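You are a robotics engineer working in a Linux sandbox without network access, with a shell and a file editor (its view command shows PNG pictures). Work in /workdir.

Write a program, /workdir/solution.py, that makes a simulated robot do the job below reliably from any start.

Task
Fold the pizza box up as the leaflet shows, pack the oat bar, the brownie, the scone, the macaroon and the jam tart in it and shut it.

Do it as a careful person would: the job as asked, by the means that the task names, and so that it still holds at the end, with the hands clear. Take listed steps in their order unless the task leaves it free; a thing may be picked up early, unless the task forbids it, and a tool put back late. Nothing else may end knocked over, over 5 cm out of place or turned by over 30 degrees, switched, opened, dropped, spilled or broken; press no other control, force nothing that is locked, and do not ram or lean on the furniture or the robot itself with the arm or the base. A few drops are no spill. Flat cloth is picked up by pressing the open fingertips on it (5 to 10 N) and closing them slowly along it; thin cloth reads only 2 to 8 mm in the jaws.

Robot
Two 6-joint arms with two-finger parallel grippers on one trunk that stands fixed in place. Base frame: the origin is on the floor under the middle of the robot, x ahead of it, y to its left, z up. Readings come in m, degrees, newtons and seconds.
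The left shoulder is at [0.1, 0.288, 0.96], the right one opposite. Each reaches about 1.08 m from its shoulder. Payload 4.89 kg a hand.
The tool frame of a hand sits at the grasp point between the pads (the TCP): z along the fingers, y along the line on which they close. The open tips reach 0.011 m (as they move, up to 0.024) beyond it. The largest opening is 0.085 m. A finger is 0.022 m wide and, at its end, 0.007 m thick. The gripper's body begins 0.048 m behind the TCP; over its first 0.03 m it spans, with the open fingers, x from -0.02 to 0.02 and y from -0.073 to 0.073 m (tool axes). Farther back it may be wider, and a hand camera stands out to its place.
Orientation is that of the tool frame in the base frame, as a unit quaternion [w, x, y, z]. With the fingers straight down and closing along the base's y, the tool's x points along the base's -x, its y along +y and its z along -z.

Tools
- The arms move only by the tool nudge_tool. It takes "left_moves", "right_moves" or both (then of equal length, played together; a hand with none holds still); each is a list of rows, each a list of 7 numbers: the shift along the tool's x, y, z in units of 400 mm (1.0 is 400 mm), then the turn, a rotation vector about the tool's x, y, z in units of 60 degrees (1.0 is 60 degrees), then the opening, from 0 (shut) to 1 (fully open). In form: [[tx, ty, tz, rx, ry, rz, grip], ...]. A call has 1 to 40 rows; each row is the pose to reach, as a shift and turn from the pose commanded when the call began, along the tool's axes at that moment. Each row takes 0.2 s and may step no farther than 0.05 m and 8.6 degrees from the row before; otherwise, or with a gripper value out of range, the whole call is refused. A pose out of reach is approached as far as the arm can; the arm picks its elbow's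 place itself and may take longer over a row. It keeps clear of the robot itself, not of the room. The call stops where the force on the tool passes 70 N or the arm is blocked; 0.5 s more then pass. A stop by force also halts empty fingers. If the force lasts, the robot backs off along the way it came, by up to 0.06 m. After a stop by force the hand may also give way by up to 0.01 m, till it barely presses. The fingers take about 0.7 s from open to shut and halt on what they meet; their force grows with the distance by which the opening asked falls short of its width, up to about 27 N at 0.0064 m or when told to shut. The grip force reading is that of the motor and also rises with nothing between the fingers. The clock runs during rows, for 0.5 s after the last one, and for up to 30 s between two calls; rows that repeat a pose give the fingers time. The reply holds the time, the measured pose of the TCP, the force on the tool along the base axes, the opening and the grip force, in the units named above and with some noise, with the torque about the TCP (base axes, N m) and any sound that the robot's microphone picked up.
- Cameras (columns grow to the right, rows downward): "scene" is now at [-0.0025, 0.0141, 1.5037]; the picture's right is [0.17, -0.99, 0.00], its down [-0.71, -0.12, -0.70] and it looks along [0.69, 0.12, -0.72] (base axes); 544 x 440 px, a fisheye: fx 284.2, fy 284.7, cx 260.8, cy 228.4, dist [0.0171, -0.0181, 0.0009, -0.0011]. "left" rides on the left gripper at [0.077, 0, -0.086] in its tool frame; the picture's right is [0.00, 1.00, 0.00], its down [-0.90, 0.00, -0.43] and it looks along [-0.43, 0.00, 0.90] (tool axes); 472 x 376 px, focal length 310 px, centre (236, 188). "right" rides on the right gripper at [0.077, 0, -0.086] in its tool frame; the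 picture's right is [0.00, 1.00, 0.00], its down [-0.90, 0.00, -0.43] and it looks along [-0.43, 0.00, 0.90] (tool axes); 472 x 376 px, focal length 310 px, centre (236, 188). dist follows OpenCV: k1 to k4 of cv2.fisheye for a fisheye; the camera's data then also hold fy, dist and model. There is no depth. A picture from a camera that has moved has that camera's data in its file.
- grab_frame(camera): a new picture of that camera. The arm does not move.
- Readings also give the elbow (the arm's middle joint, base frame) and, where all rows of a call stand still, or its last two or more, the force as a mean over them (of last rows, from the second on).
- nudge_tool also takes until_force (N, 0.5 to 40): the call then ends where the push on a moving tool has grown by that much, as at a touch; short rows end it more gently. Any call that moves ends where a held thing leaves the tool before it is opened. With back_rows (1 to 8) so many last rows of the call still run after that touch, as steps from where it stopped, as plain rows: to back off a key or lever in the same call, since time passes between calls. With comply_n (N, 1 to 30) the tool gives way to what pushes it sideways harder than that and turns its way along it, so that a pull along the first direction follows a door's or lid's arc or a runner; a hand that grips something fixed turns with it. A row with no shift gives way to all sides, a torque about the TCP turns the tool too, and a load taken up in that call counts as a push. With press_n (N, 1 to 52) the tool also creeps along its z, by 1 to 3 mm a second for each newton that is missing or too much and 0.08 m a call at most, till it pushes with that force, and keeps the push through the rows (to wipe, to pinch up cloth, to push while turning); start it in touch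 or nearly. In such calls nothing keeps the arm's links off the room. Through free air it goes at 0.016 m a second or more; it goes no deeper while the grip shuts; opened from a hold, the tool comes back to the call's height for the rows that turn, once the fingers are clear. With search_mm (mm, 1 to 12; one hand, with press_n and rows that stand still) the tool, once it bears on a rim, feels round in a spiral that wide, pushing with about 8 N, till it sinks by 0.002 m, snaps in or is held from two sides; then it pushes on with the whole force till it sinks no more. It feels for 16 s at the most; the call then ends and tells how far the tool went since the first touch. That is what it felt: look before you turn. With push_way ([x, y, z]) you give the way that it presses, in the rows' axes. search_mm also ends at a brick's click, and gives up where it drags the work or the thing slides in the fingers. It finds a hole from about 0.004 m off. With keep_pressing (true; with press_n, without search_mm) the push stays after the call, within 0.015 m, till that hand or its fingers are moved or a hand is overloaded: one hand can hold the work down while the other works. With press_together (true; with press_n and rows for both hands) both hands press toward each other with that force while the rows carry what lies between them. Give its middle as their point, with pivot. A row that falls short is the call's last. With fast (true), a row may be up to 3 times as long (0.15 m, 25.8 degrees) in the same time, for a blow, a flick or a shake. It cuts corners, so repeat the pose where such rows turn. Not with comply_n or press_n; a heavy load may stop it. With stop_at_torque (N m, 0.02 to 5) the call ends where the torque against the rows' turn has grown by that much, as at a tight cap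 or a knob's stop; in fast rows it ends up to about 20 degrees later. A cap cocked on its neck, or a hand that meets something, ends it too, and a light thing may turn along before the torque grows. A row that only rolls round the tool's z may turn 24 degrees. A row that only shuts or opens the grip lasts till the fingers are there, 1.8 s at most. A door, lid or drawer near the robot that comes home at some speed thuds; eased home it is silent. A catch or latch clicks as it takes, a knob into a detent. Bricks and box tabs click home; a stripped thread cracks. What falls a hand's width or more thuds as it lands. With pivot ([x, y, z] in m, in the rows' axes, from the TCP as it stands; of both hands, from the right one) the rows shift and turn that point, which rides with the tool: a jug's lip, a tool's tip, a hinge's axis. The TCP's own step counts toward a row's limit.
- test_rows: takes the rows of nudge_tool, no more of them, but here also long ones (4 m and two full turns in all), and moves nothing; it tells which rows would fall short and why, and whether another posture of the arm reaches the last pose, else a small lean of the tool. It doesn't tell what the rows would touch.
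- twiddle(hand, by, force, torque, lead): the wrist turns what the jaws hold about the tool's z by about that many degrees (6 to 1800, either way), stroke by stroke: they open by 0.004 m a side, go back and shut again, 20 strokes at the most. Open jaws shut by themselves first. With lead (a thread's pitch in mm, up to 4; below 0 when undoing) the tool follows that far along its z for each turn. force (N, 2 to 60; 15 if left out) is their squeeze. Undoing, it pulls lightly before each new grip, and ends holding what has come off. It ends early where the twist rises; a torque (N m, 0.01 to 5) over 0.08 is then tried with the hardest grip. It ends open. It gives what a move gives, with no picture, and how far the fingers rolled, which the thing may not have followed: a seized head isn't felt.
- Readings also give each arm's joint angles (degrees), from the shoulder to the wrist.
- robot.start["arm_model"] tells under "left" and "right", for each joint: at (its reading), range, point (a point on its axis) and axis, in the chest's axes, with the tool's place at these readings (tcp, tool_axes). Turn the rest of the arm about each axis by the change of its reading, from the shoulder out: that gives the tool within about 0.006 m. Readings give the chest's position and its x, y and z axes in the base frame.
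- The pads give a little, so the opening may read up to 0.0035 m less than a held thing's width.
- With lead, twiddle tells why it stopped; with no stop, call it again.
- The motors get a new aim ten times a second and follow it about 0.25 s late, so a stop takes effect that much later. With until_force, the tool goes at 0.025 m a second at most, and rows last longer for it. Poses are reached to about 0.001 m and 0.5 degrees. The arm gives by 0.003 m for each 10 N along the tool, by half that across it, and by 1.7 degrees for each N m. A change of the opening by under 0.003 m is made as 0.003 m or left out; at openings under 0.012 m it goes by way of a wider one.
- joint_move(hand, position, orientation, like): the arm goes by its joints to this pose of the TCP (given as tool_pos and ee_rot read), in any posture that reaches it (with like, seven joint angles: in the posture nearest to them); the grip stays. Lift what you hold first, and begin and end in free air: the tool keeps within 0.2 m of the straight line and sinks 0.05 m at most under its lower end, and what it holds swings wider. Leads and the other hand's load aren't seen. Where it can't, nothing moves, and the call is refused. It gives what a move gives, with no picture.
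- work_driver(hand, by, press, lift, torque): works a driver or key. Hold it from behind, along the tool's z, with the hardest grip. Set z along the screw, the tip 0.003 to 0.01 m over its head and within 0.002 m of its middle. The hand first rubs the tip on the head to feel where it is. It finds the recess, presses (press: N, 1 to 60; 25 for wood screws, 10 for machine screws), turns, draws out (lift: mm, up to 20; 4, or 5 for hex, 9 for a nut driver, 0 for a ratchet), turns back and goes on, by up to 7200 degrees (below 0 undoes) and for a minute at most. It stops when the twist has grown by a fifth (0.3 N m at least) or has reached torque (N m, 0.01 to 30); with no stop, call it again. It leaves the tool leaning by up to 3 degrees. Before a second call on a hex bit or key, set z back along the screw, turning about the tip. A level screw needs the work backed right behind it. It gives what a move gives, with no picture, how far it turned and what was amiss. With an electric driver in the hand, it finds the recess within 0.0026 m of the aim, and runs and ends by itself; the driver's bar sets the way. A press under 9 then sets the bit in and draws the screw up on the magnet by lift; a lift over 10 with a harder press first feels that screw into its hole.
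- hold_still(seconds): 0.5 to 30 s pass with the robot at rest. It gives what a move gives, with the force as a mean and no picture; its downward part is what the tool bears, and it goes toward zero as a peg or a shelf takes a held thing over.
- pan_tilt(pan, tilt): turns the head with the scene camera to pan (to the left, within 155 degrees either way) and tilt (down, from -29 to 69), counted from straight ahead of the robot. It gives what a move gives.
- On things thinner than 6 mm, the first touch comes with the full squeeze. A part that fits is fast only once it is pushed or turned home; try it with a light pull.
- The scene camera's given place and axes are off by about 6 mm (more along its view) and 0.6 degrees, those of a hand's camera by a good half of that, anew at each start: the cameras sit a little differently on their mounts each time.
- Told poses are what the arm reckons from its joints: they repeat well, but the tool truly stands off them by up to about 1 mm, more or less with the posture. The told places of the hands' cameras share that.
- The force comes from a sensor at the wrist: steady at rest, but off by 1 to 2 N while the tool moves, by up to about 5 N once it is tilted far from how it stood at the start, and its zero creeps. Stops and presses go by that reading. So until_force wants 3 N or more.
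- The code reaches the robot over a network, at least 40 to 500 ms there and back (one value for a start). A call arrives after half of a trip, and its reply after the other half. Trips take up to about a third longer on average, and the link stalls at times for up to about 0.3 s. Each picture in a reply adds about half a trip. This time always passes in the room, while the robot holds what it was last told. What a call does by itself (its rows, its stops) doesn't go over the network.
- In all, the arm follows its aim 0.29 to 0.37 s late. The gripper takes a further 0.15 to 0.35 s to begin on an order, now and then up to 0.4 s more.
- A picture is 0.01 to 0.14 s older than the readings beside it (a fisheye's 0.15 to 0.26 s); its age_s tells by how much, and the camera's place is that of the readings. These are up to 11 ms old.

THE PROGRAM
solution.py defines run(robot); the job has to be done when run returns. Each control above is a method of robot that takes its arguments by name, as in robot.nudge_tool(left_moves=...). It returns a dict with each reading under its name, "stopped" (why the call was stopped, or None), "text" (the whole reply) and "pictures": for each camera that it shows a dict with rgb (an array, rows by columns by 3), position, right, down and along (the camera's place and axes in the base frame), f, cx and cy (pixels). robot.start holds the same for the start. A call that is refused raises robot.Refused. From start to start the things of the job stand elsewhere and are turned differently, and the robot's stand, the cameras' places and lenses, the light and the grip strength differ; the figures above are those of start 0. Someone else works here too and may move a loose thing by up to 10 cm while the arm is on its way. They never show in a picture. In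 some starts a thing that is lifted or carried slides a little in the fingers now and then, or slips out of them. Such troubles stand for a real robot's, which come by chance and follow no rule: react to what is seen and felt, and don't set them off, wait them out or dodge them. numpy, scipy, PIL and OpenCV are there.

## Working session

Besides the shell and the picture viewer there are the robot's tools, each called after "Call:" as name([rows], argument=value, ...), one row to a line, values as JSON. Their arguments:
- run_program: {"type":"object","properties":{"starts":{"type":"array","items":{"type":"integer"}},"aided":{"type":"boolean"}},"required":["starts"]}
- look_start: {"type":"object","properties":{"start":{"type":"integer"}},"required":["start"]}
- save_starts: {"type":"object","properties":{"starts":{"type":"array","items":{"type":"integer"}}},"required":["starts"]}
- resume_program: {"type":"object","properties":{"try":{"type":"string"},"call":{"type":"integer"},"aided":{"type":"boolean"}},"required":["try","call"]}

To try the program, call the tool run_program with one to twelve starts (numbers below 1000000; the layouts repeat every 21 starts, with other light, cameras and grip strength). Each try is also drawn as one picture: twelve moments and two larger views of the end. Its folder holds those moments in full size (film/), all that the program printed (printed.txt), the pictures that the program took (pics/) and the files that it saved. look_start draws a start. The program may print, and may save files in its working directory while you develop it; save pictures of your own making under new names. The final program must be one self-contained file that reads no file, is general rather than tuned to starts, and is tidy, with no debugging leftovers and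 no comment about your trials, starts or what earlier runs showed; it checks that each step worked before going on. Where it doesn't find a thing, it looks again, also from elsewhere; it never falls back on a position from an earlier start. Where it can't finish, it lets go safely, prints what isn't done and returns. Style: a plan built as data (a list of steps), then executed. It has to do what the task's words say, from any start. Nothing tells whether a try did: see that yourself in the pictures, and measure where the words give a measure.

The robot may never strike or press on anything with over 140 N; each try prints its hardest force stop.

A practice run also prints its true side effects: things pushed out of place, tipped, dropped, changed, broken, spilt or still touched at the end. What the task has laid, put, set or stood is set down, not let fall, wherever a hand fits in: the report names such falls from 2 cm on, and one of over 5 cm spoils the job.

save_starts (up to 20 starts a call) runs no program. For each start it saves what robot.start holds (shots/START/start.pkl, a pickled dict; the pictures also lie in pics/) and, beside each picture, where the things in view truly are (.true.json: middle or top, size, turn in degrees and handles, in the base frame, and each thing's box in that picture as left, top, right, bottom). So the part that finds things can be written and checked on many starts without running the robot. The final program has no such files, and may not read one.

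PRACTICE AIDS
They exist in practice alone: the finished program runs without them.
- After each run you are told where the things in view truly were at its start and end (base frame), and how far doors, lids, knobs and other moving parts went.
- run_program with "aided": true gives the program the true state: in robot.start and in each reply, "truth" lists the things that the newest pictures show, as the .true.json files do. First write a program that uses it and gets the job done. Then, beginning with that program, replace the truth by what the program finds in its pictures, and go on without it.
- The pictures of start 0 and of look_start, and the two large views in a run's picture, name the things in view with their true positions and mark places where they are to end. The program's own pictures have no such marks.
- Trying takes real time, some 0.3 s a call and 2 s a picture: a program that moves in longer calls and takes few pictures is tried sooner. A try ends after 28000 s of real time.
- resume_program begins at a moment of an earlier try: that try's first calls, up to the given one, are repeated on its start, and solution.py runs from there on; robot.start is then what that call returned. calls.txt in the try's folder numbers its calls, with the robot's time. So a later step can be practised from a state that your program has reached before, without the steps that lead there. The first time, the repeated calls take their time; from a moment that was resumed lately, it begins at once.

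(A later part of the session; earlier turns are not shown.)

```bash
cd /workdir && cat src/g_plan.py && cat src/dev.py
```

```text
# ---------------------------------------------------------------- the plan

class Step(NamedTuple):
    says: str
    action: object
    arguments: tuple = ()


AT_EDGE = 0.058     # from the table's edge to the base's middle while the lid has to overhang
BASE = [(0, 0), (0, 0.025), (0, -0.025), (0.02, 0.045), (0.02, -0.045), (-0.02, 0.045), (-0.02, -0.045)]
BASE_BACK = [(0, -0.02), (0, -0.04), (0.025, -0.035), (-0.02, -0.035), (0, 0)]
BASE_FRONT = [(0, 0.02), (0, 0.04), (0.025, 0.035), (-0.02, 0.035), (0, 0)]
LID = [(0, -0.23), (0.02, -0.23), (0, -0.19), (-0.02, -0.2), (0, -0.27)]

PLAN = [
    Step("find the blank", survey),
    Step("fold the near side up", fold_up, ("near side", (-0.05, 0, 0.05, -0.07), [(0.02, 0.02), (0.04, 0), *BASE], 81, 75)),
    Step("draw the blank to the table's edge", slide, ("near side", AT_EDGE, 0.245, 0.04, 0.39)),
    Step("fold the far side up", fold_up, ("far side", (0.05, 0, -0.05), [(-0.018, -0.02), (-0.018, 0.02), *BASE], 81, 75)),
    Step("fold the far front ear in", fold_ear, ("far front ear", BASE_BACK, 147)),
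    Step("fold the near front ear in", fold_ear, ("near front ear", BASE_BACK, 147)),
    Step("fold the near back ear in", fold_ear, ("near back ear", BASE_FRONT, 153)),
    Step("fold the far back ear in", fold_ear, ("far back ear", BASE_FRONT, 153)),
    Step("stand the front wall up", raise_front, (BASE_BACK,)),
    Step("roll the front wall over its ears and lock it", roll_wall, (BASE_BACK,)),
    Step("bring the lid within reach of both hands", slide, ("front wall", AT_EDGE, 0.13, 0.13)),
    Step("fold the back wall up", raise_lid, (BASE_FRONT, 1)),
    Step("lay the lid on the table", lay_lid, (BASE_FRONT,)),
    Step("fold the near wing up", fold_up, ("near wing", (0.012, 0.05, -0.025, -0.05), LID, 90.5, 86.5)),
    Step("fold the far wing up", fold_up, ("far wing", (-0.012, -0.05, 0.025, 0.05), LID, 90.5, 86.5)),
    Step("fold the flap up", fold_up, ("flap", (0, 0.025), LID, 89, 84)),
    Step("raise the lid", raise_lid, (BASE_FRONT, 9)),
    Step("push the box fully onto the table", slide, ("front wall", 0.11, 0.14, 0.13)),
    *(Step(f"pack the {name}", pack, (name,)) for name in PASTRIES),
    Step("see that all five are in the box", count_pastries),
    Step("shut the lid", shut_lid),
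    Step("take the hands away", clear_hands),
]
ATTEMPTS = 5


def withdraw(cell):
    """Take both hands out of whatever they are at, the holding one last."""
    for hand in sorted(HANDS, key=lambda hand: hand == cell.holder) if cell.table else ():
        try:
            if hand == cell.holder:
                cell.let_go()
            cell.rig.back_out(hand, cell.top + CLEAR)
        except Failed as trouble:
            print(f"while backing out, {trouble}")


def carry_out(cell, step):
    for attempt in range(ATTEMPTS):
        cell.doubt = 0.003 * attempt
        try:
            if attempt and step.action is not survey:
                find_again(cell)
            if step.action not in (slide, clear_hands) and adrift(cell, 0.03):
                slide(cell, *cell.berth[0])
            step.action(cell, *step.arguments)
            return True
        except (Failed, cell.rig.robot.Refused) as trouble:
            print(f"{step.says}: {trouble}")
            if isinstance(trouble, Blocked):
                cell.widen()
            withdraw(cell)
    return False


def run(robot):
    cell = Cell(robot)
    for done, step in enumerate(PLAN):
        if not carry_out(cell, step):
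            print("Not done:", "; ".join(rest.says for rest in PLAN[done:]))
            return
    print("The box is folded, packed and shut.")


# ---- development aids
NAMES={n:'pizza box '+n.replace('near wing','right lid wing').replace('far wing','left lid wing').replace('near','right').replace('far','left').replace('flap','lid flap') for n in PANELS if n!='base'}
SHORT={n:''.join(w[0] for w in n.split()) for n in NAMES}; SHORT.update({'far wing':'fwg','near wing':'nwg','flap':'flap','lid':'lid'})
SEEN={}; LOG=[]; TRUTH={}
def note(*a): say('   #',*[np.round(x,4) if isinstance(x,(np.ndarray,float)) else x for x in a])
def say(*a): TRACE.append(' '.join(map(str,a)))
def truth_of(cell,r):
    T={t['name']:t for t in r.get('truth',[])}; TRUTH.update(T)
    ch={SHORT[n]:round(T[k]['now']) for n,k in NAMES.items() if k in T and abs(T[k]['now']-SEEN.get(n,0))>1.5}
    SEEN.update({n:T[k]['now'] for n,k in NAMES.items() if k in T and SHORT[n] in ch})
    if ch: say('     true',ch)
    return T
def true_pose(T):
    M={'pizza box':('centre',0,0),'pizza box right side':('pivot',-0.0915,0),'pizza box left side':('pivot',0.0915,0),'pizza box front wall':('pivot',0,0.0965),'pizza box back wall':('pivot',0,-0.0965)}
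    A=np.array([v[1:] for k,v in M.items() if k in T]); B=np.array([T[k][v[0]][:2] for k,v in M.items() if k in T])
    if len(A)<2: return None
    a,b=A-A.mean(0),B-B.mean(0); psi=math.degrees(math.atan2((a[:,0]*b[:,1]-a[:,1]*b[:,0]).sum(),(a*b).sum()))
    return B.mean(0)-turn(Z,psi)[:2,:2]@A.mean(0),psi
def probe(cell,cam=None):
    if cam: cell.view(cam)
def probe_pastries(cell,found):
    T=getattr(cell,'T',{})
    say('     spot',len(LOG)-1,{n:(((p.foot-[*T[n]['centre'][:2],T[n]['foot_top_z'][0]])*1000).round().tolist() if n in T else '?') for n,p in found.items()},'missed',[n for n in PASTRIES if n in T and n not in found])
def _view(self,camera):
    self.rig.wait(0.6); r=self.rig.robot.grab_frame(camera=camera); self.T=truth_of(self,r)
    v=View(camera,r['pictures'][camera],np.vstack([self.body(h) for h in HANDS]),self.mounts[camera])
    self.whites[camera].append(v.palest()); v.white=np.median(self.whites[camera],0)
    LOG.append(dict(camera=camera,picture=r['pictures'][camera],arms=v.arms,mount=self.mounts[camera].copy(),truth=self.T,step=STEP[0],t=self.rig.reading.get('t'),
                    carton=self.carton and (self.carton.centre,self.carton.yaw,dict(self.carton.angles)),table=self.table and tuple(self.table),fixtures={k:tuple(b) for k,b in self.fixtures.items()},
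                    pastries={k:tuple(b) for k,b in self.pastries.items()},packed=dict(self.packed),aim={h:tuple(p) for h,p in self.rig.aim.items()}))
    return v
Cell.view=_view
def error(cell):
    tp=true_pose(getattr(cell,'T',{}))
    return '' if tp is None else 'err %s %.1f'%(((cell.carton.centre[:2]-tp[0])*1000).round(1),cell.carton.yaw-tp[1])
_fit=Cell.fit
def fit_logged(self,view,watch):
    c=self.carton; ok=_fit(self,view,watch); LOG[-1]['watch']=watch
    say('     look',len(LOG)-1,view.name,'ok' if ok else 'BAD','moved',((self.carton.centre-c.centre)*1000).round(1)[:2],error(self),{SHORT[n]:round(self.carton.angles[n]) for o in watch for n in o} or '')
    return ok
Cell.fit=fit_logged
STEP=['']; SNAPS={}; TRACE=[]; COUNT=[0]; RESUME=None; ONLY=None
class Proxy:
    def __init__(s,robot): s._r=robot; s.start=dict(robot.start); s.Refused=robot.Refused
    def __getattr__(s,name):
        def call(**k):
            import inspect
            r=getattr(s._r,name)(**k); COUNT[0]+=1
            h=[h for h in HANDS if h+'_moves' in k]; f=lambda v,n=4:np.round(np.array(v,float),n).tolist()
            who='<'.join(x.function for x in inspect.stack(0)[1:6] if x.function not in('move','shift','carry_out','run'))
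            line=f"{COUNT[0]} {r.get('t','')} {name if not h else h[0]} {who}"
            if h and name!='test_rows':
                h=h[0]; o={a:b for a,b in k.items() if 'moves' not in a and a!='push_way'}
                line+=f" n{len(k[h+'_moves'])} {o or ''} p{f(r[h+'_tool_pos'])} F{f(r[h+'_force'],1)} w{r[h+'_gripper_width']} g{r[h+'_finger_force']} oF{f(r[OTHER[h]+'_force'],0)} {r['stopped'] or ''} {[l for l in r['text'].splitlines() if l.startswith('heard') or 'short' in l or 'reach' in l] or ''}"
            TRACE.append(line); return r
        return call
def snapshot(cell):
    d={k:v for k,v in cell.__dict__.items() if k not in('rig','T','carton','table','fixtures','pastries')}
    d.update(carton=cell.carton and (cell.carton.centre,cell.carton.yaw,dict(cell.carton.angles)),table=cell.table and tuple(cell.table),fixtures={k:tuple(b) for k,b in cell.fixtures.items()},pastries={k:tuple(b) for k,b in cell.pastries.items()},aim={h:tuple(p) for h,p in cell.rig.aim.items()},offset=cell.rig.offset,call=COUNT[0])
    import copy; return copy.deepcopy(d)
def restore(cell,d):
    d=dict(d); COUNT[0]=d.pop('call'); aim=d.pop('aim',None); d.pop('step',None)
    cell.rig.offset=d.pop('offset',cell.rig.offset); d['mounts']={k:np.r_[v,0,0][:8] for k,v in d['mounts'].items()}
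    if aim: cell.rig.aim={h:Pose(*p) for h,p in aim.items()}
    d.update(carton=Carton(*d['carton']),table=Table(*d['table']),fixtures={k:Block(*b) for k,b in d['fixtures'].items()},pastries={k:Pastry(*b) for k,b in d['pastries'].items()})
    cell.__dict__.update(d)
_carry_out=carry_out
def carry_out(cell,step):
    global RESUME
    if RESUME:
        if step.says!=RESUME['step']: return True
        restore(cell,RESUME); RESUME=None
    if STEP[0] and STEP[0]==ONLY: SNAPS[step.says]=snapshot(cell); raise SystemExit
    SNAPS[step.says]=snapshot(cell); TRACE.append('== '+step.says)
    STEP[0]=step.says; ok=_carry_out(cell,step)
    if step.action is survey and ok:
        say('    #',error(cell),'top %.4f'%cell.top,'table',cell.table.corner[:2].round(3),round(cell.table.length,3),round(cell.table.depth,3),{h[0]:(o[:2]*1000).round(1).tolist() for h,o in cell.rig.offset.items()})
    return ok
_run=run
_print=print
def print(*a): say('!!',*a); _print(*a)
def run(robot):
    import pickle
    robot=Proxy(robot)
    if RESUME: robot.start['pictures']={h:dict(rgb=np.zeros((376,472,3),np.uint8),**RESUME['lens'][h]) for h in HANDS}
    lens={h:{k:v for k,v in robot.start['pictures'][h].items() if k!='rgb'} for h in HANDS}
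    try: _run(robot)
    except SystemExit: pass
    finally:
        with open('log.pkl','wb') as f: pickle.dump(LOG,f)
        with open('snaps.pkl','wb') as f: pickle.dump({k:{**v,'lens':lens} for k,v in SNAPS.items()},f)
        with open('trace.txt','w') as f: f.write('\n'.join(TRACE)+'\n')
```

```bash
cd /workdir && cat src/a_core.py src/b_model.py
```

```text
import contextlib
import functools
import itertools
import math
from typing import NamedTuple

import cv2
import numpy as np
from scipy.ndimage import uniform_filter1d
from scipy.spatial.transform import Rotation

X, Y, Z = np.eye(3)
HANDS = ("left", "right")
OTHER = {"left": "right", "right": "left"}
TABLE_HEIGHT = 0.74     # of a usual table; the first guess for looking and feeling


class Failed(Exception):
    """A step did not do what it should."""


class Blocked(Failed):
    """An arm met something, or would have."""


class NoWay(Failed):
    """No route was found that keeps clear of everything."""


class OutOfReach(Failed):
    """No way was found to do a stroke."""


class Slipped(Failed):
    """What was carried has left the fingers."""


# ---------------------------------------------------------------- geometry

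def unit(v):
    v = np.asarray(v, float)
    return v / math.sqrt(v @ v)


def cross(a, b):
    return np.array([a[1] * b[2] - a[2] * b[1], a[2] * b[0] - a[0] * b[2], a[0] * b[1] - a[1] * b[0]])


def level(v):
    return unit([v[0], v[1], 0.0])


def turn(axis, degrees):
    return cv2.Rodrigues(unit(axis) * math.radians(degrees))[0]


def swing(u, w, degrees):
    """The pair u, w turned so that u goes toward w."""
    c, s = math.cos(math.radians(degrees)), math.sin(math.radians(degrees))
    return u * c + w * s, w * c - u * s


def axes(z, x):
    """Tool axes with the fingers along z and the camera as near to the side x as can be."""
    z = unit(z)
    x = unit(x - z * (x @ z))
    return np.stack([x, cross(z, x), z], 1)


def leaning(toward, degrees):
    """Direction of the fingers when the wrist leans from the upright toward a side."""
    return -swing(Z, toward, degrees)[0]


def degrees_between(A, B):
    return math.degrees(Rotation.from_matrix(A.T @ B).magnitude())


class Pose(NamedTuple):
    p: np.ndarray
    R: np.ndarray
    grip: float = 0.0

    def shifted(self, by):
        return Pose(self.p + by, self.R, self.grip)

    def opened(self, grip):
        return Pose(self.p, self.R, grip)


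class Block(NamedTuple):
    centre: np.ndarray
    R: np.ndarray
    half: np.ndarray
    rounding: float = 0.0


# ---------------------------------------------------------------- the arms' shape

SHOULDER = {"left": np.array([0.06, 0.42, 0.96]), "right": np.array([0.06, -0.42, 0.96])}
MIRROR = {"left": -1.0, "right": 1.0}
UPPER_ARM, FOREARM, STROKE = 0.425, 0.392, 0.085
ROLL_LIMIT = 168
FINGER_BALLS = 8


def tip_depth(grip):
    return 0.024 - 0.013 * grip ** 2.6


def tip_corners(R, grip=0.0):
    """Corners of the fingertips, seen from the TCP."""
    inner = STROKE / 2 * grip
    ys = (-inner - 0.007, -inner, inner, inner + 0.007)
    return np.array([[x, y, tip_depth(grip)] for x in (-0.011, 0.011) for y in ys]) @ R.T


def tip_reach(R, way, grip=0.0):
    return float((tip_corners(R, grip) @ way).max())


def arm_joints(hand, p, z):
    """Places of the arm's joints and the wrist's axis for a tool at p along z; None if out of reach."""
    s = MIRROR[hand]
    flange = p - 0.242 * z
    out = flange - SHOULDER[hand]
    spread = math.hypot(out[0], out[1])
    if spread < 0.22:
        return None
    ahead, side = swing(X, Y, math.degrees(math.atan2(out[1], out[0]) - s * math.asin(0.134 / spread)))
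    axis = cross(z, side)
    if axis @ axis < 0.1:
        return None
    axis = unit(axis)
    wrist = flange - 0.1 * axis
    forearm_end = wrist - s * 0.127 * side
    far, high = (forearm_end - SHOULDER[hand]) @ ahead, forearm_end[2] - SHOULDER[hand][2]
    bend = (far * far + high * high - UPPER_ARM ** 2 - FOREARM ** 2) / (2 * UPPER_ARM * FOREARM)
    if not -0.925 < bend < 0.965:
        return None
    pitch = math.atan2(far, high) - math.atan2(FOREARM * math.sqrt(1 - bend * bend), UPPER_ARM + FOREARM * bend)
    shoulder = SHOULDER[hand] + s * 0.138 * side
    elbow = shoulder + UPPER_ARM * (math.sin(pitch) * ahead + math.cos(pitch) * Z)
    return np.array([shoulder, elbow, elbow - s * 0.131 * side, forearm_end, wrist, flange]), axis


def roll_of(hand, pose):
    """Angle of the last joint; None if the pose is out of reach."""
    arm = arm_joints(hand, pose.p, pose.R[:, 2])
    if arm is None:
        return None
    x, z = pose.R[:, 0], pose.R[:, 2]
    return math.degrees(math.atan2(x @ cross(arm[1], z), -x @ arm[1]))


def rolled_pose(hand, p, z, roll, grip):
    arm = arm_joints(hand, p, z)
    return arm and Pose(p, axes(z, swing(-arm[1], cross(arm[1], z), roll)[0]), grip)


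def hand_balls(grip):
    """Balls (x, y, z, radius) that cover the gripper, in tool axes; the fingers' ends come first."""
    w, t = STROKE / 2 * grip, tip_depth(grip)
    fingers, links = [], []
    for s in (-1, 1):
        knuckle = np.array([0, s * (w + 0.017), t - 0.051])
        crank = np.array([0, s * (0.055 + 0.007 * grip), -0.064 - 0.024 * grip])
        fingers += [(x, s * (w + 0.0035), t - 0.004, 0.005) for x in (-0.007, 0.007)]
        fingers += [(0, s * (w + 0.005), t - 0.016, 0.011), (0, s * (w + 0.008), t - 0.033, 0.012)]
        links += [(*knuckle, 0.018), (*((knuckle + crank) / 2 + s * 0.004 * Y), 0.016), (*crank, 0.014),
                  (0, s * 0.022, -0.083, 0.026)]
    body = [(0, 0, -0.068, 0.028), (0.077, 0, -0.086, 0.021), (0.052, 0, -0.1, 0.013), (-0.042, 0, -0.088, 0.025)]
    body += [(0, 0, z, 0.041) for z in (-0.115, -0.15, -0.185, -0.22)]
    return np.array(fingers + links + body)


def link_balls():
    """Each ball of the arm as a mix of its joints' places, and the balls' radii."""
    mix, radii, joint = [], [], np.eye(6)
    for k, (count, radius) in enumerate(((7, 0.06), (2, 0.062), (9, 0.045), (4, 0.045), (3, 0.045))):
        mix += [joint[k] * (1 - t) + joint[k + 1] * t for t in np.linspace(0, 1, count)]
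        radii += [radius] * count
    caps = [1.2 * joint[4] - 0.2 * joint[5], 1.12 * joint[3] - 0.12 * joint[4]]
    return np.array(mix + caps), np.array(radii + [0.043, 0.045])


LINK_MIX, LINK_RADII = link_balls()


def balls(hand, pose):
    """Balls that cover the gripper and the arm; None if the pose is out of reach."""
    arm = arm_joints(hand, pose.p, pose.R[:, 2])
    if arm is None:
        return None
    gripper = hand_balls(pose.grip)
    gripper[:, :3] = pose.p + gripper[:, :3] @ pose.R.T
    return np.vstack([gripper, np.c_[LINK_MIX @ arm[0], LINK_RADII]])


def ball_gap(A, B):
    square = (A[:, :3] ** 2).sum(1)[:, None] + (B[:, :3] ** 2).sum(1) - 2 * A[:, :3] @ B[:, :3].T
    a, b = (radii + 0.004 * (radii > 0.042) for radii in (A[:, 3], B[:, 3]))
    return float((np.sqrt(np.maximum(square, 0)) - a[:, None] - b).min())


def block_gap(A, blocks):
    if not blocks:
        return 1.0
    centre, R, half, rounding = (np.array(part) for part in zip(*blocks))
    out = np.abs((A[None, :, :3] - centre[:, None]) @ R) - half[:, None]
    distance = np.linalg.norm(np.maximum(out, 0), axis=2) + np.minimum(out.max(2), 0)
    return float((distance - rounding[:, None] - A[:, 3]).min())


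# ---------------------------------------------------------------- driving the robot

class Rig:
    """Turns poses in the base frame into the robot's relative rows and keeps the last readings."""

    def __init__(self, robot):
        self.robot = robot
        self.reading = robot.start
        self.offset = {hand: np.zeros(3) for hand in HANDS}
        self.aim = {hand: self.measured(hand, min(1.0, self.width(hand) / STROKE)) for hand in HANDS}
        self.trail = {hand: [] for hand in HANDS}
        self.clicks = 0

    def measured(self, hand, grip=0.0):
        w, x, y, z = self.reading[hand + "_ee_rot"]
        return Pose(self.place(hand), Rotation.from_quat([x, y, z, w]).as_matrix(), grip)

    def place(self, hand):
        return np.array(self.reading[hand + "_tool_pos"], float) + self.offset[hand]

    def correct(self, hand, offset):
        """Note by how much a tool stands off the place that its arm tells."""
        self.aim[hand] = self.aim[hand].shifted(offset - self.offset[hand])
        self.offset[hand] = offset

    def force(self, hand):
        return np.array(self.reading[hand + "_force"], float)

    def width(self, hand):
        return self.reading[hand + "_gripper_width"]

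    def tip_height(self, hand):
        now = self.measured(hand)
        return now.p[2] - tip_reach(now.R, -Z, self.aim[hand].grip)

    def settle(self, hand):
        """In free air: take over the measured pose if stops or presses have shifted the commanded one."""
        aim = self.aim[hand]
        now = self.measured(hand, aim.grip)
        if np.linalg.norm(now.p - aim.p) > 0.0012 or degrees_between(now.R, aim.R) > 0.7:
            self.aim[hand] = now

    def take(self, reply):
        self.reading = reply
        self.clicks += sum(line.count("click") for line in reply["text"].splitlines() if line.startswith("heard"))

    def move(self, hand, poses, step=0.04, dwell=0, check=None, **options):
        """Go through the poses in straight lines. Returns whether a touch that was asked for ended it.
        With check, the grip stays as it is, and check is called whenever the load seems to have left it."""
        rows, last = [], self.aim[hand]
        for pose in poses:
            twist = Rotation.from_matrix(last.R.T @ pose.R).as_rotvec()
            count = max(1, math.ceil(np.linalg.norm(pose.p - last.p) / step - 1e-6),
                        math.ceil(math.degrees(np.linalg.norm(twist)) / 8.2))
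            grip = self.aim[hand].grip if check else pose.grip
            rows += [Pose(last.p + (pose.p - last.p) * t, last.R @ cv2.Rodrigues(twist * t)[0], grip)
                     for t in np.arange(1, count + 1) / count]
            last = pose
        rows += rows[-1:] * dwell
        for first in range(0, len(rows), 40):
            part, origin = rows[first:first + 40], self.aim[hand]
            moves = [[*(origin.R.T @ (p - origin.p) / 0.4).tolist(),
                      *(Rotation.from_matrix(origin.R.T @ R).as_rotvec(degrees=True) / 60).tolist(), float(grip)]
                     for p, R, grip in part]
            self.take(self.robot.nudge_tool(**{hand + "_moves": moves}, **options))
            why = self.reading["stopped"] or ("out of reach" in self.reading["text"] and "out of reach")
            if not why:
                self.aim[hand] = part[-1]
                self.trail[hand] += part
                continue
            reached = min(range(len(part)), key=lambda k: np.linalg.norm(part[k].p - self.place(hand)))
            self.aim[hand] = now = self.measured(hand, part[reached].grip)
            self.trail[hand] += part[:reached]
            if "left the tool" in why:
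                if check:
                    check()
                return self.move(hand, rows[first + reached:], step, check=check, **options)
            if "limit" in why:
                self.aim[OTHER[hand]] = self.measured(OTHER[hand], self.aim[OTHER[hand]].grip)
            if "blocked" in why or "reach" in why:
                raise Blocked(f"the {hand} hand was stopped: {why}")
            if "until_force" in options and "limit" not in why:
                self.aim[hand] = Pose(now.p, part[-1].R, now.grip)
                return True
            raise Failed(f"the {hand} hand was stopped: {why}")
        return False

    def shift(self, hand, by, **options):
        return self.move(hand, [self.aim[hand].shifted(by)], **options)

    def grip(self, hand, opening, **options):
        self.move(hand, [self.aim[hand].opened(opening)], **options)

    def grip_force(self, hand):
        forces = []
        for _ in range(3):
            self.wait(0.5)
            forces.append(self.reading[hand + "_finger_force"])
        say("grip force", forces)
        return np.median(forces)

    def press(self, hand, newtons, rows=8, **options):
        push_way = (self.aim[hand].R.T @ -Z).tolist()
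        self.move(hand, [self.aim[hand]] * rows, press_n=newtons, push_way=push_way, **options)

    def wait(self, seconds):
        self.take(self.robot.hold_still(seconds=seconds))

    def picture(self, camera):
        """A picture taken once arm and head have come to rest."""
        self.wait(0.6)
        return self.robot.grab_frame(camera=camera)["pictures"][camera]

    def back_out(self, hand, height):
        """Go back along the way the hand came until it is at this height."""
        if self.aim[hand].p[2] < height:
            way = list(itertools.takewhile(lambda pose: pose.p[2] < height, reversed(self.trail[hand])))
            self.move(hand, way[:120], step=0.02)
            self.shift(hand, max(height - self.aim[hand].p[2], 0) * Z, step=0.02)

# ---------------------------------------------------------------- the carton

CARD = 0.003


class Panel(NamedTuple):
    parent: str
    crease: tuple      # middle of the crease on the flat blank
    outward: tuple
    outline: tuple     # corners as (along the crease, away from it)

    @property
    def length(self):
        return max(out for _, out in self.outline)


def both_ends(*half):
    return tuple(half) + tuple((-along, out) for along, out in reversed(half))


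def carton_panels():
    """The blank: x leads away from the robot, y toward the front wall. Along a crease is outward turned left."""
    panels = {
        "base": Panel("", (0, -0.0965), (0, 1), both_ends((0.0915, 0), (0.0915, 0.193))),
        "front wall": Panel("base", (0, 0.0965), (0, 1), both_ends((0.0925, 0), (0.0925, 0.05))),
        "wall top": Panel("front wall", (0, 0.1465), (0, 1), both_ends((0.088, 0), (0.088, 0.007))),
        "inner wall": Panel("wall top", (0, 0.1535), (0, 1), both_ends((0.088, 0), (0.085, 0.047))),
        "back wall": Panel("base", (0, -0.0965), (0, -1), both_ends((0.0925, 0), (0.0925, 0.05))),
        "lid": Panel("back wall", (0, -0.1465), (0, -1), both_ends((0.087, 0), (0.087, 0.183))),
        "flap": Panel("lid", (0, -0.3295), (0, -1), both_ends((0.081, 0), (0.069, 0.041))),
    }
    wing = ((-0.084, 0), (-0.0685, 0.0413), (0.038, 0.0413), (0.066, 0.027), (0.079, 0.014), (0.085, 0))
    for name, s in (("near", -1), ("far", 1)):
        side = f"{name} side"
        panels[side] = Panel("base", (s * 0.0915, 0), (s, 0), both_ends((0.093, 0), (0.093, 0.05)))
        panels[f"{name} wing"] = Panel("lid", (s * 0.087, -0.238), (s, 0), tuple((s * a, b) for a, b in wing))
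        for end, e, length in (("front", 1, 0.059), ("back", -1, 0.058)):
            ear = ((-0.0225, 0), (-0.0225, length), (0.0125, length), (0.0225, length - 0.019), (0.0225, 0))
            panels[f"{name} {end} ear"] = Panel(side, (s * 0.117, e * 0.093), (0, e),
                                                tuple((-s * e * a, b) for a, b in ear))
    return panels


PANELS = carton_panels()


class Carton:
    """Where the carton lies and how far each crease is folded."""

    def __init__(self, centre, yaw, angles=None):
        self.centre, self.yaw = np.array(centre, float), yaw
        self.angles = {**dict.fromkeys(PANELS, 0.0), **(angles or {})}
        self.x, self.y = swing(X, Y, yaw)
        self.frames = {}

    def at(self, x, y, z=0.0):
        return self.centre + x * self.x + y * self.y + z * Z

    def contains(self, point):
        return max(abs((point - self.centre) @ self.x), abs((point - self.centre) @ self.y)) < 0.092

    def folded(self, angles):
        return Carton(self.centre, self.yaw, {**self.angles, **angles})

    def placed(self, centre, yaw):
        return Carton(centre, yaw, self.angles)

    def frame(self, name):
        """Rotation and shift that take points of the flat blank to where this panel has them."""
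        if not name:
            return np.stack([self.x, self.y, Z], 1), self.at(0, 0, CARD / 2)
        if name not in self.frames:
            panel = PANELS[name]
            R, t = self.frame(panel.parent)
            fold = turn(cross((*panel.outward, 0), Z), self.angles[name])
            pivot = np.array([*panel.crease, 0])
            self.frames[name] = R @ fold, t + R @ (pivot - fold @ pivot)
        return self.frames[name]

    def crease(self, name, along=0.0):
        """A point on a crease, the way its panel points while unfolded, and the way it folds."""
        panel = PANELS[name]
        R, t = self.frame(panel.parent)
        out, inner = R @ (*panel.outward, 0), R[:, 2]
        return t + R @ (*panel.crease, 0) + along * cross(inner, out), out, inner

    def plate(self, name):
        """The middle of a panel's crease and its axes: along the crease, away from it, to its inner face."""
        point, out, inner = self.crease(name)
        away, face = swing(out, inner, self.angles[name])
        return point, cross(inner, out), away, face

    def corners(self, name):
        point, along, away, _ = self.plate(name)
        return point + np.array(PANELS[name].outline) @ [along, away]

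    def blocks(self, without=()):
        """The panels that stand off the table."""
        found = []
        for name, panel in PANELS.items():
            point, along, away, face = self.plate(name)
            middle = point + away * panel.length / 2
            if name not in without and middle[2] > self.centre[2] + CARD:
                half = (max(abs(a) for a, _ in panel.outline), panel.length / 2, CARD / 2)
                found.append(Block(middle, np.stack([along, away, face], 1), np.array(half)))
        return found


def either(name, *angles):
    return [{name: angle} for angle in angles]


def with_children(name):
    return [name] + [n for child, panel in PANELS.items() if panel.parent == name for n in with_children(child)]
```

```bash
cd /workdir && cat src/c_motion.py
```

```text
# ---------------------------------------------------------------- keeping clear

ROOMY = 0.02
CLEAR = 0.1                                   # height over the table at which a hand is free to travel
HIGH = 1.24                                   # height at which a hand hides nothing from the head
TRUNK = Block(np.array([-0.13, 0, 0.3]), np.eye(3), np.array([0.3, 0.55, 0.5]))
CAMERA_PLACE = np.array([0.077, 0, -0.086])
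CAMERA_AXES = np.stack([Y, unit([-0.9, 0, -0.43]), unit([-0.43, 0, 0.9])], 1)


class Option(NamedTuple):
    """One way to do a stroke: the hand, the choices made, their cost and the poses that the hand passes."""
    hand: str
    choice: tuple
    cost: float
    poses: list


def sweep(hand, poses):
    """The arm's balls at each pose; None if one is out of reach or the wrist would pass its limit."""
    rolls = []
    for pose in poses:
        rolls.append(roll_of(hand, pose))
        if rolls[-1] is None:
            return None
    if np.abs(np.unwrap(rolls, period=360)).max() > ROLL_LIMIT:
        return None
    return [balls(hand, pose) for pose in poses]


class Cell:
    """The robot together with what it knows of the table and the things on it."""

    def __init__(self, robot):
        self.rig = Rig(robot)
        self.mounts = {camera: np.zeros(8) for camera in (*HANDS, "scene")}
        self.whites = {camera: [] for camera in self.mounts}
        self.table = None
        self.fixtures = {}         # blocks that must not be touched
        self.carton = None
        self.fresh = False         # whether the carton has been held, and left alone, since it was last seen
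        self.holder = None         # the hand that presses the carton down
        self.berth = None          # how the carton was last slid, and where it then lay
        self.pastries = {}         # where each pastry was last seen
        self.packed = {}           # place and turn in the box of those that are in it
        self.doubt = 0.0           # how much chance weighs in a choice, so that another attempt goes another way
        self.chance = np.random.default_rng(0)

    @property
    def top(self):
        return self.table.corner[2]

    def room_gap(self, body, blocks=(), without=()):
        top = self.table.block((0, 0, -0.1), (self.table.depth, self.table.length, 0))
        fixtures = [block for name, block in self.fixtures.items() if name not in without]
        return min(block_gap(body[FINGER_BALLS:], [top]), block_gap(body, [*fixtures, *blocks]))

    def widen(self):
        """Keep farther from the walls and the trunk from now on."""
        for name, block in self.fixtures.items():
            if name not in ("board", "leaflet"):
                self.fixtures[name] = block._replace(rounding=min(block.rounding + 0.008, 0.024))

    def body(self, hand):
        pose = self.rig.aim[hand]
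        for back in np.arange(0, 0.2, 0.01):
            body = balls(hand, pose.shifted(back * unit(SHOULDER[hand] - pose.p)))
            if body is not None:
                return body
        return hand_balls(pose.grip) * [0, 0, 0, 1] + [*pose.p, 0.1]

    # Routes

    def blend(self, hand, start, goal, vias):
        """Poses from start to goal by way of (share of the turn, place) points; None if out of reach."""
        rolls = [roll_of(hand, start), roll_of(hand, goal)]
        if rolls[0] is None:
            rolls[0] = MIRROR[hand] * self.rig.reading[hand + "_joint angles"][-1]
        tilt = math.degrees(math.acos(np.clip(start.R[:, 2] @ goal.R[:, 2], -1, 1)))
        stops, poses = [(0.0, start.p), *vias, (1.0, goal.p)], []
        for (t0, p0), (t1, p1) in zip(stops, stops[1:]):
            count = math.ceil(max(np.linalg.norm(p1 - p0) / 0.035,
                                  (t1 - t0) * math.hypot(tilt, rolls[1] - rolls[0]) / 7, 1))
            for k in np.arange(1, count + 1) / count:
                t = t0 + (t1 - t0) * k
                poses.append(rolled_pose(hand, p0 + (p1 - p0) * k, unit(start.R[:, 2] * (1 - t) + goal.R[:, 2] * t),
                                         rolls[0] * (1 - t) + rolls[1] * t, goal.grip))
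                if poses[-1] is None:
                    return None
        return poses

    def route(self, hand, goal):
        """The shortest way found that keeps clear of everything."""
        start, other, blocks = self.rig.aim[hand], self.body(OTHER[hand]), self.carton.blocks()

        def gap(pose):
            body = balls(hand, pose)
            if body is None:
                return ROOMY
            return min(self.room_gap(body, blocks), ball_gap(body, other), body[:FINGER_BALLS, 2].min() - self.top - 0.02)

        wanted = min(ROOMY, gap(start) - 0.003, gap(goal) - 0.003)
        home = level(SHOULDER[hand] - (start.p + goal.p) / 2)
        chance, best, best_gap = self.chance, None, -1.0
        for size in (0, *np.linspace(0.03, 0.3, 300)):
            shares = np.sort(chance.choice([0, 0, 0.25, 0.5, 0.75, 1, 1], chance.integers(1, 4) if size else 0))
            vias = [(chance.choice([t, 0.5]) if len(shares) == 1 else t, start.p + (goal.p - start.p) * t
                     + size * (chance.uniform(0, 1) * Z + chance.uniform(-0.1, 1) * home
                               + chance.uniform(-1, 1) * cross(Z, home))) for t in shares]
            poses = self.blend(hand, start, goal, vias)
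            if poses is None:
                continue
            least = 1.0
            for k in chance.permutation(len(poses)):
                least = min(least, gap(poses[k]))
                if least < min(best_gap, wanted):
                    break
            if least >= wanted:
                return poses
            if least > best_gap:
                best, best_gap = poses, least
        return best if best_gap > 0.006 else None

    def join(self, hand, goal):
        """Go to a pose while the other hand stays where it is."""
        self.rig.settle(hand)
        poses = self.route(hand, goal)
        if poses is None:
            raise NoWay(f"there is no free way for the {hand} hand")
        self.rig.move(hand, poses, step=0.045)
        self.rig.settle(hand)

    def travel(self, hand, goal):
        if hand == self.holder:
            self.let_go()
        try:
            self.join(hand, goal)
        except NoWay:
            self.park(OTHER[hand])
            self.join(hand, goal)

    def park(self, hand, avoid=None, height=HIGH):
        """Take a hand back toward its shoulder, clear of the balls to avoid."""
        if hand == self.holder:
            self.let_go()
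        self.rig.settle(hand)
        now = self.rig.aim[hand]
        avoid = self.body(OTHER[hand]) if avoid is None else np.vstack([avoid, self.body(OTHER[hand])])
        roll, places = np.clip(roll_of(hand, now) or 0, -120, 120), []
        for bearing in range(-75, 46, 15):
            p = SHOULDER[hand] + 0.38 * swing(X, Y, bearing)[0]
            pose = rolled_pose(hand, np.array([p[0], p[1], height]), -Z, roll, now.grip)
            body = balls(hand, pose)
            places.append((2 * min(self.room_gap(body), 0.05) + min(ball_gap(body, avoid), 0.15)
                           - 0.0003 * abs(bearing - math.degrees(math.asin(self.table.inward[1]))), pose))
        for _, pose in sorted(places, key=lambda place: -place[0])[:2]:
            poses = self.route(hand, pose)
            if poses:
                self.rig.move(hand, poses, step=0.045)
                return True
        return False

    def make_way(self, hand, swept):
        """Clear the other hand out of the balls that this one will sweep."""
        if self.holder != OTHER[hand] and ball_gap(swept, self.body(OTHER[hand])) < 2 * ROOMY:
            self.park(OTHER[hand], swept, self.top + 0.3)

    def rise(self, hand):
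        self.rig.shift(hand, max(self.top + CLEAR + 0.002 - self.rig.aim[hand].p[2], 0) * Z, step=0.03)

    def rank(self, options, blocks, without=()):
        """The options that can be done, best first, each with its score and the balls that it sweeps."""
        ranked = []
        for option in options:
            bodies = sweep(option.hand, option.poses)
            if bodies is not None:
                gap = min(self.room_gap(body, blocks, without) for body in bodies)
                if gap > 0.001:
                    score = min(gap, ROOMY) - option.cost + self.chance.uniform(0, self.doubt)
                    ranked.append((score, option, np.vstack(bodies)))
        return sorted(ranked, key=lambda entry: -entry[0])

    def options(self, stroke, choices, hands=HANDS):
        """stroke(carton, *choice) gives a cost and poses."""
        made = [(choice, *stroke(self.carton, *choice)) for choice in itertools.product(*choices)]
        return [Option(hand, *entry) for hand in hands for entry in made]

    # Looking

    def view(self, camera):
        view = View(camera, self.rig.picture(camera), np.vstack([self.body(hand) for hand in HANDS]), self.mounts[camera])
        self.whites[camera].append(view.palest())
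        view.white = np.median(self.whites[camera], 0)
        return view

    def foresee(self, hand, pose):
        """The view that a hand would have from a pose."""
        right, down, along = (pose.R @ CAMERA_AXES).T
        picture = {**self.rig.robot.start["pictures"][hand], "position": pose.p + pose.R @ CAMERA_PLACE,
                   "right": right, "down": down, "along": along}
        arms = [balls(hand, pose), *([self.body(self.holder)] if self.holder else [])]
        return View(hand, picture, np.vstack(arms), np.zeros(8))

    def viewpoints(self, hands, target, distance, slant=0):
        """Poses that point a hand's camera at a target, about slant degrees off the vertical; the best first."""
        options = []
        for hand, (lean, veer), roll in itertools.product(
                hands, [(0, 0), *itertools.product((18, 36), (0, -50, 50))], range(0, 360, 30)):
            home = level(SHOULDER[hand] - target)
            R = axes(leaning(turn(Z, veer) @ home, lean), turn(Z, roll) @ home)
            along = R @ CAMERA_AXES[:, 2]
            pose = Pose(target - distance * along - R @ CAMERA_PLACE, R, 1.0)
            cost = 0.0004 * abs(math.degrees(math.acos(-along[2])) - slant) + 0.0001 * lean
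            effort = 0.00004 * degrees_between(R, self.rig.aim[hand].R) + 0.01 * np.linalg.norm(pose.p - self.rig.aim[hand].p)
            options.append(Option(hand, (), cost + effort, [pose]))
        return [(score, option, body) for score, option, body in self.rank(options, self.carton.blocks())
                if score + option.cost > 0.012 and (not self.holder or ball_gap(body, self.body(self.holder)) > ROOMY)]

    def telling(self, carton, view, marks):
        """Which marks have bare table behind them and run across the carton, and which run along it."""
        points, edge, _ = mark_places(carton, marks)
        behind = view.place + (points - view.place) * ((self.top - view.place[2]) / (points[:, 2:] - view.place[2]))
        depth, along, _ = self.table.local(behind).T
        bare = (depth > 0.015) & (along > 0.015) & (along < self.table.length - 0.015)
        for centre, R, half, rounding in self.fixtures.values():
            bare &= (np.abs((behind - centre) @ R)[:, :2] > half[:2] + rounding + 0.008).any(1)
        across = np.abs(edge @ carton.x) > 0.6
        return bare & across, bare & ~across

    def best_views(self, hands, focus, slant=0, watch=()):
        """Viewpoints sorted by how much of the carton's contour they show, and how plainly the watched angles."""
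        rated, bent = [], self.carton.folded({name: self.carton.angles[name] - 10 for other in watch for name in other})
        for score, option, body in self.viewpoints(hands, self.carton.at(*focus), 0.33, slant)[:48 if watch else 24]:
            view = self.foresee(option.hand, option.poses[0])
            marks = contour(self.carton, view)
            across, along = self.telling(self.carton, view, marks)
            moved = ((contour_pixels(bent, view, marks) - contour_pixels(self.carton, view, marks)) * marks[:, 6:]).sum(1)
            plain = np.minimum(np.abs(moved[across | along]), 8).sum()
            rated.append((score + 0.0008 * min(across.sum(), 40) + 0.0005 * min(along.sum(), 60) + 0.0002 * min(plain, 150),
                          option, body))
        return sorted(rated, key=lambda entry: -entry[0])

    def agrees(self, carton, matches, loose=()):
        """Whether the marks that must show were found, leaving out the panels whose angles are in doubt."""
        for view, marks, hits in matches:
            firm = ~np.isin(marks[:, 0], [list(PANELS).index(n) for name in loose for n in with_children(name)])
            for expected in self.telling(carton, view, marks):
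                if hits[expected & firm].sum() < 0.5 * (expected & firm).sum() - 3:
                    return False
        return True

    def fit(self, view, watch):
        """Fit the carton to a view; watch lists other angles that panels may have. Returns whether it fits."""
        loose = sorted({name for other in watch for name in other})
        play = {name: 3.0 for name, angle in self.carton.angles.items() if angle} | dict.fromkeys(loose, 7.0)
        best = (-1.0, None, None)
        for angles in [{}, *watch]:
            carton, matches = fit_carton(self.carton.folded(angles), [view], play)
            found = expected = 1
            for _, marks, hits in matches:
                bare = np.logical_or(*self.telling(carton, view, marks))
                found, expected = found + hits[bare].sum(), expected + bare.sum()
            if found / expected > best[0] + 0.04:
                best = (found / expected, carton, matches)
            if best[0] > 0.88:
                break
        _, carton, matches = best
        if not self.agrees(carton, matches, loose):
            return False
        self.carton = self.carton.placed(carton.centre, carton.yaw).folded({name: carton.angles[name] for name in loose})
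        return True

    def look(self, hands=HANDS, focus=(0, 0), watch=(), slant=0):
        """Take a hand's camera over the carton and bring the carton's place and the watched angles up to date."""
        tried = []
        for _, option, body in self.best_views([hand for hand in hands if hand != self.holder], focus, slant, watch):
            if any(degrees_between(R, option.poses[0].R) < 40 for R in tried):
                continue
            tried.append(option.poses[0].R)
            self.make_way(option.hand, body)
            self.travel(option.hand, option.poses[0])
            if self.fit(self.view(option.hand), watch):
                self.fresh = bool(self.holder)
                return
            if len(tried) == 2:
                break
        raise Failed("the carton is not seen where it should be")

    def glance(self, camera):
        """Make sure, from where a camera is, that the carton has not been moved since the last look."""
        view = self.view(camera)
        carton, matches = fit_carton(self.carton, [view], {n: 3.0 for n, angle in self.carton.angles.items() if angle})
        shift = np.linalg.norm(carton.centre - self.carton.centre)
        say("     glance", camera, self.agrees(carton, matches), round(shift, 4))
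        if not self.agrees(carton, matches) or shift > (0.012 if camera == "scene" else 0.008):
            raise Failed("the carton has been moved")

    # Sharing the work between the hands

    def alone(self, stroke, choices, blocks=(), without=()):
        """Choose a one-handed stroke, clear the other hand out of its way and go to its first pose."""
        self.let_go()
        ranked = self.rank(self.options(stroke, choices), blocks, without)
        if not ranked:
            raise OutOfReach("it is out of reach")
        _, option, swept = ranked[0]
        self.make_way(option.hand, swept)
        self.travel(option.hand, option.poses[0])
        return option

    def holds(self, hand, spots):
        """Ways to press the carton down with two fingertips at one of the spots."""
        for k, spot in enumerate(spots):
            point = self.carton.at(*spot, CARD)
            if self.table.local(point)[0] < 0.035:
                continue
            home = level(SHOULDER[hand] - point)
            for veer, lean, flip in itertools.product(range(-80, 81, 20), (12, 25, 35, 43), (1, -1)):
                toward = turn(Z, veer) @ home
                R = axes(leaning(toward, lean), flip * toward)
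                p = point - R[:, 2] * tip_depth(0.5)
                p[2] = point[2] + tip_reach(R, -Z, 0.5)
                pose = Pose(p, R, 0.5)
                yield Option(hand, (), 0.001 * k + 0.00005 * abs(lean - 25), [pose.shifted(0.085 * Z), pose])

    def team(self, options, spots, moving, states):
        """Choose a stroke and a hold that keep clear of each other, and of the carton in the states that it passes."""
        passed = [block for state in states for block in self.carton.folded(state).blocks()]
        strokes = self.rank(options, self.carton.blocks(without=moving))
        best = (-1.0, None, None, None)
        for hand in HANDS:
            own = [stroke for stroke in strokes if stroke[1].hand == hand]
            if not own:
                continue
            holds = self.rank(self.holds(OTHER[hand], spots), passed)
            if self.holder == OTHER[hand] and any(np.linalg.norm(self.carton.at(*spot) - self.held_at()) < 0.025
                                                  for spot in spots):
                body = self.body(self.holder)
                if block_gap(body, passed) > 0.004:
                    holds.insert(0, (min(block_gap(body, passed), ROOMY) + 0.012, None, body))
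            for (score, option, swept), (hold_score, hold, body) in itertools.product(own, holds):
                if score + hold_score + 1.5 * ROOMY > best[0]:
                    gap = ball_gap(swept, body)
                    total = score + hold_score + 1.5 * min(gap, ROOMY)
                    if gap > 0.006 and total > best[0]:
                        best = (total, option, hold, body)
        if best[1] is None:
            raise OutOfReach("the hands cannot both get at it")
        return best[1:]

    def hold(self, option, body):
        self.let_go()
        self.make_way(option.hand, body)
        self.travel(option.hand, option.poses[0])
        if self.rig.move(option.hand, [option.poses[1].shifted(0.004 * Z)], step=0.005, until_force=8):
            raise Failed("something is under the holding hand")
        self.holder = option.hand
        self.rig.press(self.holder, 40, keep_pressing=True)

    def together(self, stroke, choices, spots, moving, states):
        """Choose as team does, press the carton down, look at it and go to the stroke's first pose."""
        for _ in range(3):
            before = self.carton
            option, hold, body = self.team(self.options(stroke, choices), spots, moving, states)
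            if hold:
                self.hold(hold, body)
            elif self.rig.force(self.holder)[2] < 25:
                self.rig.press(self.holder, 40, keep_pressing=True)
            if not self.fresh:
                self.look([option.hand], focus=(0, np.clip(spots[0][1], -0.16, 0)))
            if np.linalg.norm(self.carton.centre - before.centre) < 0.006 and abs(self.carton.yaw - before.yaw) < 2:
                poses = stroke(self.carton, *option.choice)[1]
                self.travel(option.hand, poses[0])
                if self.holder:
                    self.fresh = False
                    return option.hand, option.choice, poses
        raise Failed("the carton does not stay where it is held")

    def held_at(self):
        pose = self.rig.aim[self.holder]
        return pose.p + pose.R[:, 2] * tip_depth(pose.grip)

    def let_go(self):
        hand, self.holder, self.fresh = self.holder, None, False
        if hand:
            self.rig.shift(hand, 0.035 * Z, step=0.012)
            self.rig.settle(hand)
            self.rise(hand)


# ---------------------------------------------------------------- getting one's bearings

def head_view(cell, point):
    cell.rig.take(cell.rig.robot.pan_tilt(pan=math.degrees(math.atan2(point[1], point[0])), tilt=45))
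    return cell.view("scene")


def measure_room(cell, view):
    """The table, and what stands on it and may stand round it."""
    table = cell.table = find_table(view, cell.carton)
    length, depth = table.length, table.depth
    cell.fixtures = {
        "trunk": TRUNK,
        "left wall": table.block((-1.5, length + 0.002, -0.7), (1, length + 0.5, 1.2)),
        "right wall": table.block((-1.5, -0.5, -0.7), (1, -0.09, 1.2)),
        "right post": table.block((-0.05, -0.5, -0.7), (1, 0, 1.2)),
        "back wall": table.block((depth, -0.5, -0.7), (1, length + 0.5, 1.2)),
        "leaflet": find_leaflet(view, cell.carton, table),
        "board": find_board(view, cell.carton, table),
    }


def feel_table(cell):
    """The table's height, from a touch on the carton's base."""
    def stroke(carton, veer, lean, flip):
        toward = turn(Z, veer) @ -carton.x
        R = axes(leaning(toward, lean), flip * toward)
        pose = Pose(carton.at(0, 0, CARD) + Z * tip_reach(R, -Z), R)
        return 0.0004 * lean, [pose.shifted(0.08 * Z), pose.shifted(0.012 * Z)]

    hand, _, _, poses = cell.alone(stroke, [(0, -60, 60), (0, 15, 30), (1, -1)])
    cell.rig.move(hand, poses[1:], step=0.02)
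    if not cell.rig.shift(hand, -0.024 * Z, step=0.001, until_force=4):
        raise Failed("the table was not felt")
    height = cell.rig.tip_height(hand) - CARD
    cell.rise(hand)
    return height


def survey(cell):
    """Find the blank and the room with the head, then the blank's exact place and the cameras' with both hands."""
    for hand in HANDS:
        if cell.fixtures:
            cell.park(hand)
        else:
            cell.rig.shift(hand, (HIGH - cell.rig.aim[hand].p[2]) * Z)
    found = []
    for pan in (-15, 25, -55, 60):
        ahead = Carton(0.7 * swing(X, Y, pan)[0] + TABLE_HEIGHT * Z, 0)
        found.append(search_carton(head_view(cell, ahead.centre), ahead, 0.45, np.arange(-180, 180, 5)))
        if found[-1][0] > 0.09:
            break
    guess = max(found, key=lambda entry: entry[0])[1]
    views = [head_view(cell, guess.centre)]
    score, guess = search_carton(views[0], guess, 0.15, np.arange(-180, 180, 5))
    if score < 0.06:
        raise Failed("the blank was not found")
    cell.carton = fit_carton(guess, views, {})[0]
    measure_room(cell, views[0])
    for hand in sorted(HANDS, key=lambda hand: np.linalg.norm(SHOULDER[hand] - cell.carton.centre)):
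        choices, taken = cell.best_views([hand], (0, -0.02), slant=15), []
        for _ in range(min(3, len(choices))):
            _, option, body = max(choices, key=lambda entry: entry[0] + 0.0005 * min(
                [degrees_between(R, entry[1].poses[0].R) for R in taken] + [130]))
            taken.append(option.poses[0].R)
            cell.make_way(hand, body)
            cell.travel(hand, option.poses[0])
            views.append(cell.view(hand))
    cell.carton, matches = fit_carton(cell.carton, views, {}, cell.mounts, height_play=0.01)
    measure_room(cell, views[0])
    if not cell.agrees(cell.carton, matches[1:]):
        raise Failed("the views of the blank do not agree")
    centre = np.array([*cell.carton.centre[:2], feel_table(cell)])
    cell.carton = fit_carton(cell.carton.placed(centre, cell.carton.yaw), views, {}, cell.mounts)[0]
    measure_room(cell, views[0])
    for hand in HANDS:
        cell.rig.correct(hand, np.array([*cell.mounts[hand][6:], 0]))


def find_again(cell):
    """Lift both hands out of the head's view, search for the carton and look at it closely."""
    for hand in HANDS:
        cell.park(hand)
    view = head_view(cell, cell.carton.centre)
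    score, guess = search_carton(view, cell.carton, 0.16, np.arange(-40, 41, 4))
    if score > 0.05:
        cell.carton = guess.placed(fit_carton(guess, [view], {})[0].centre, guess.yaw)
    cell.look()
```

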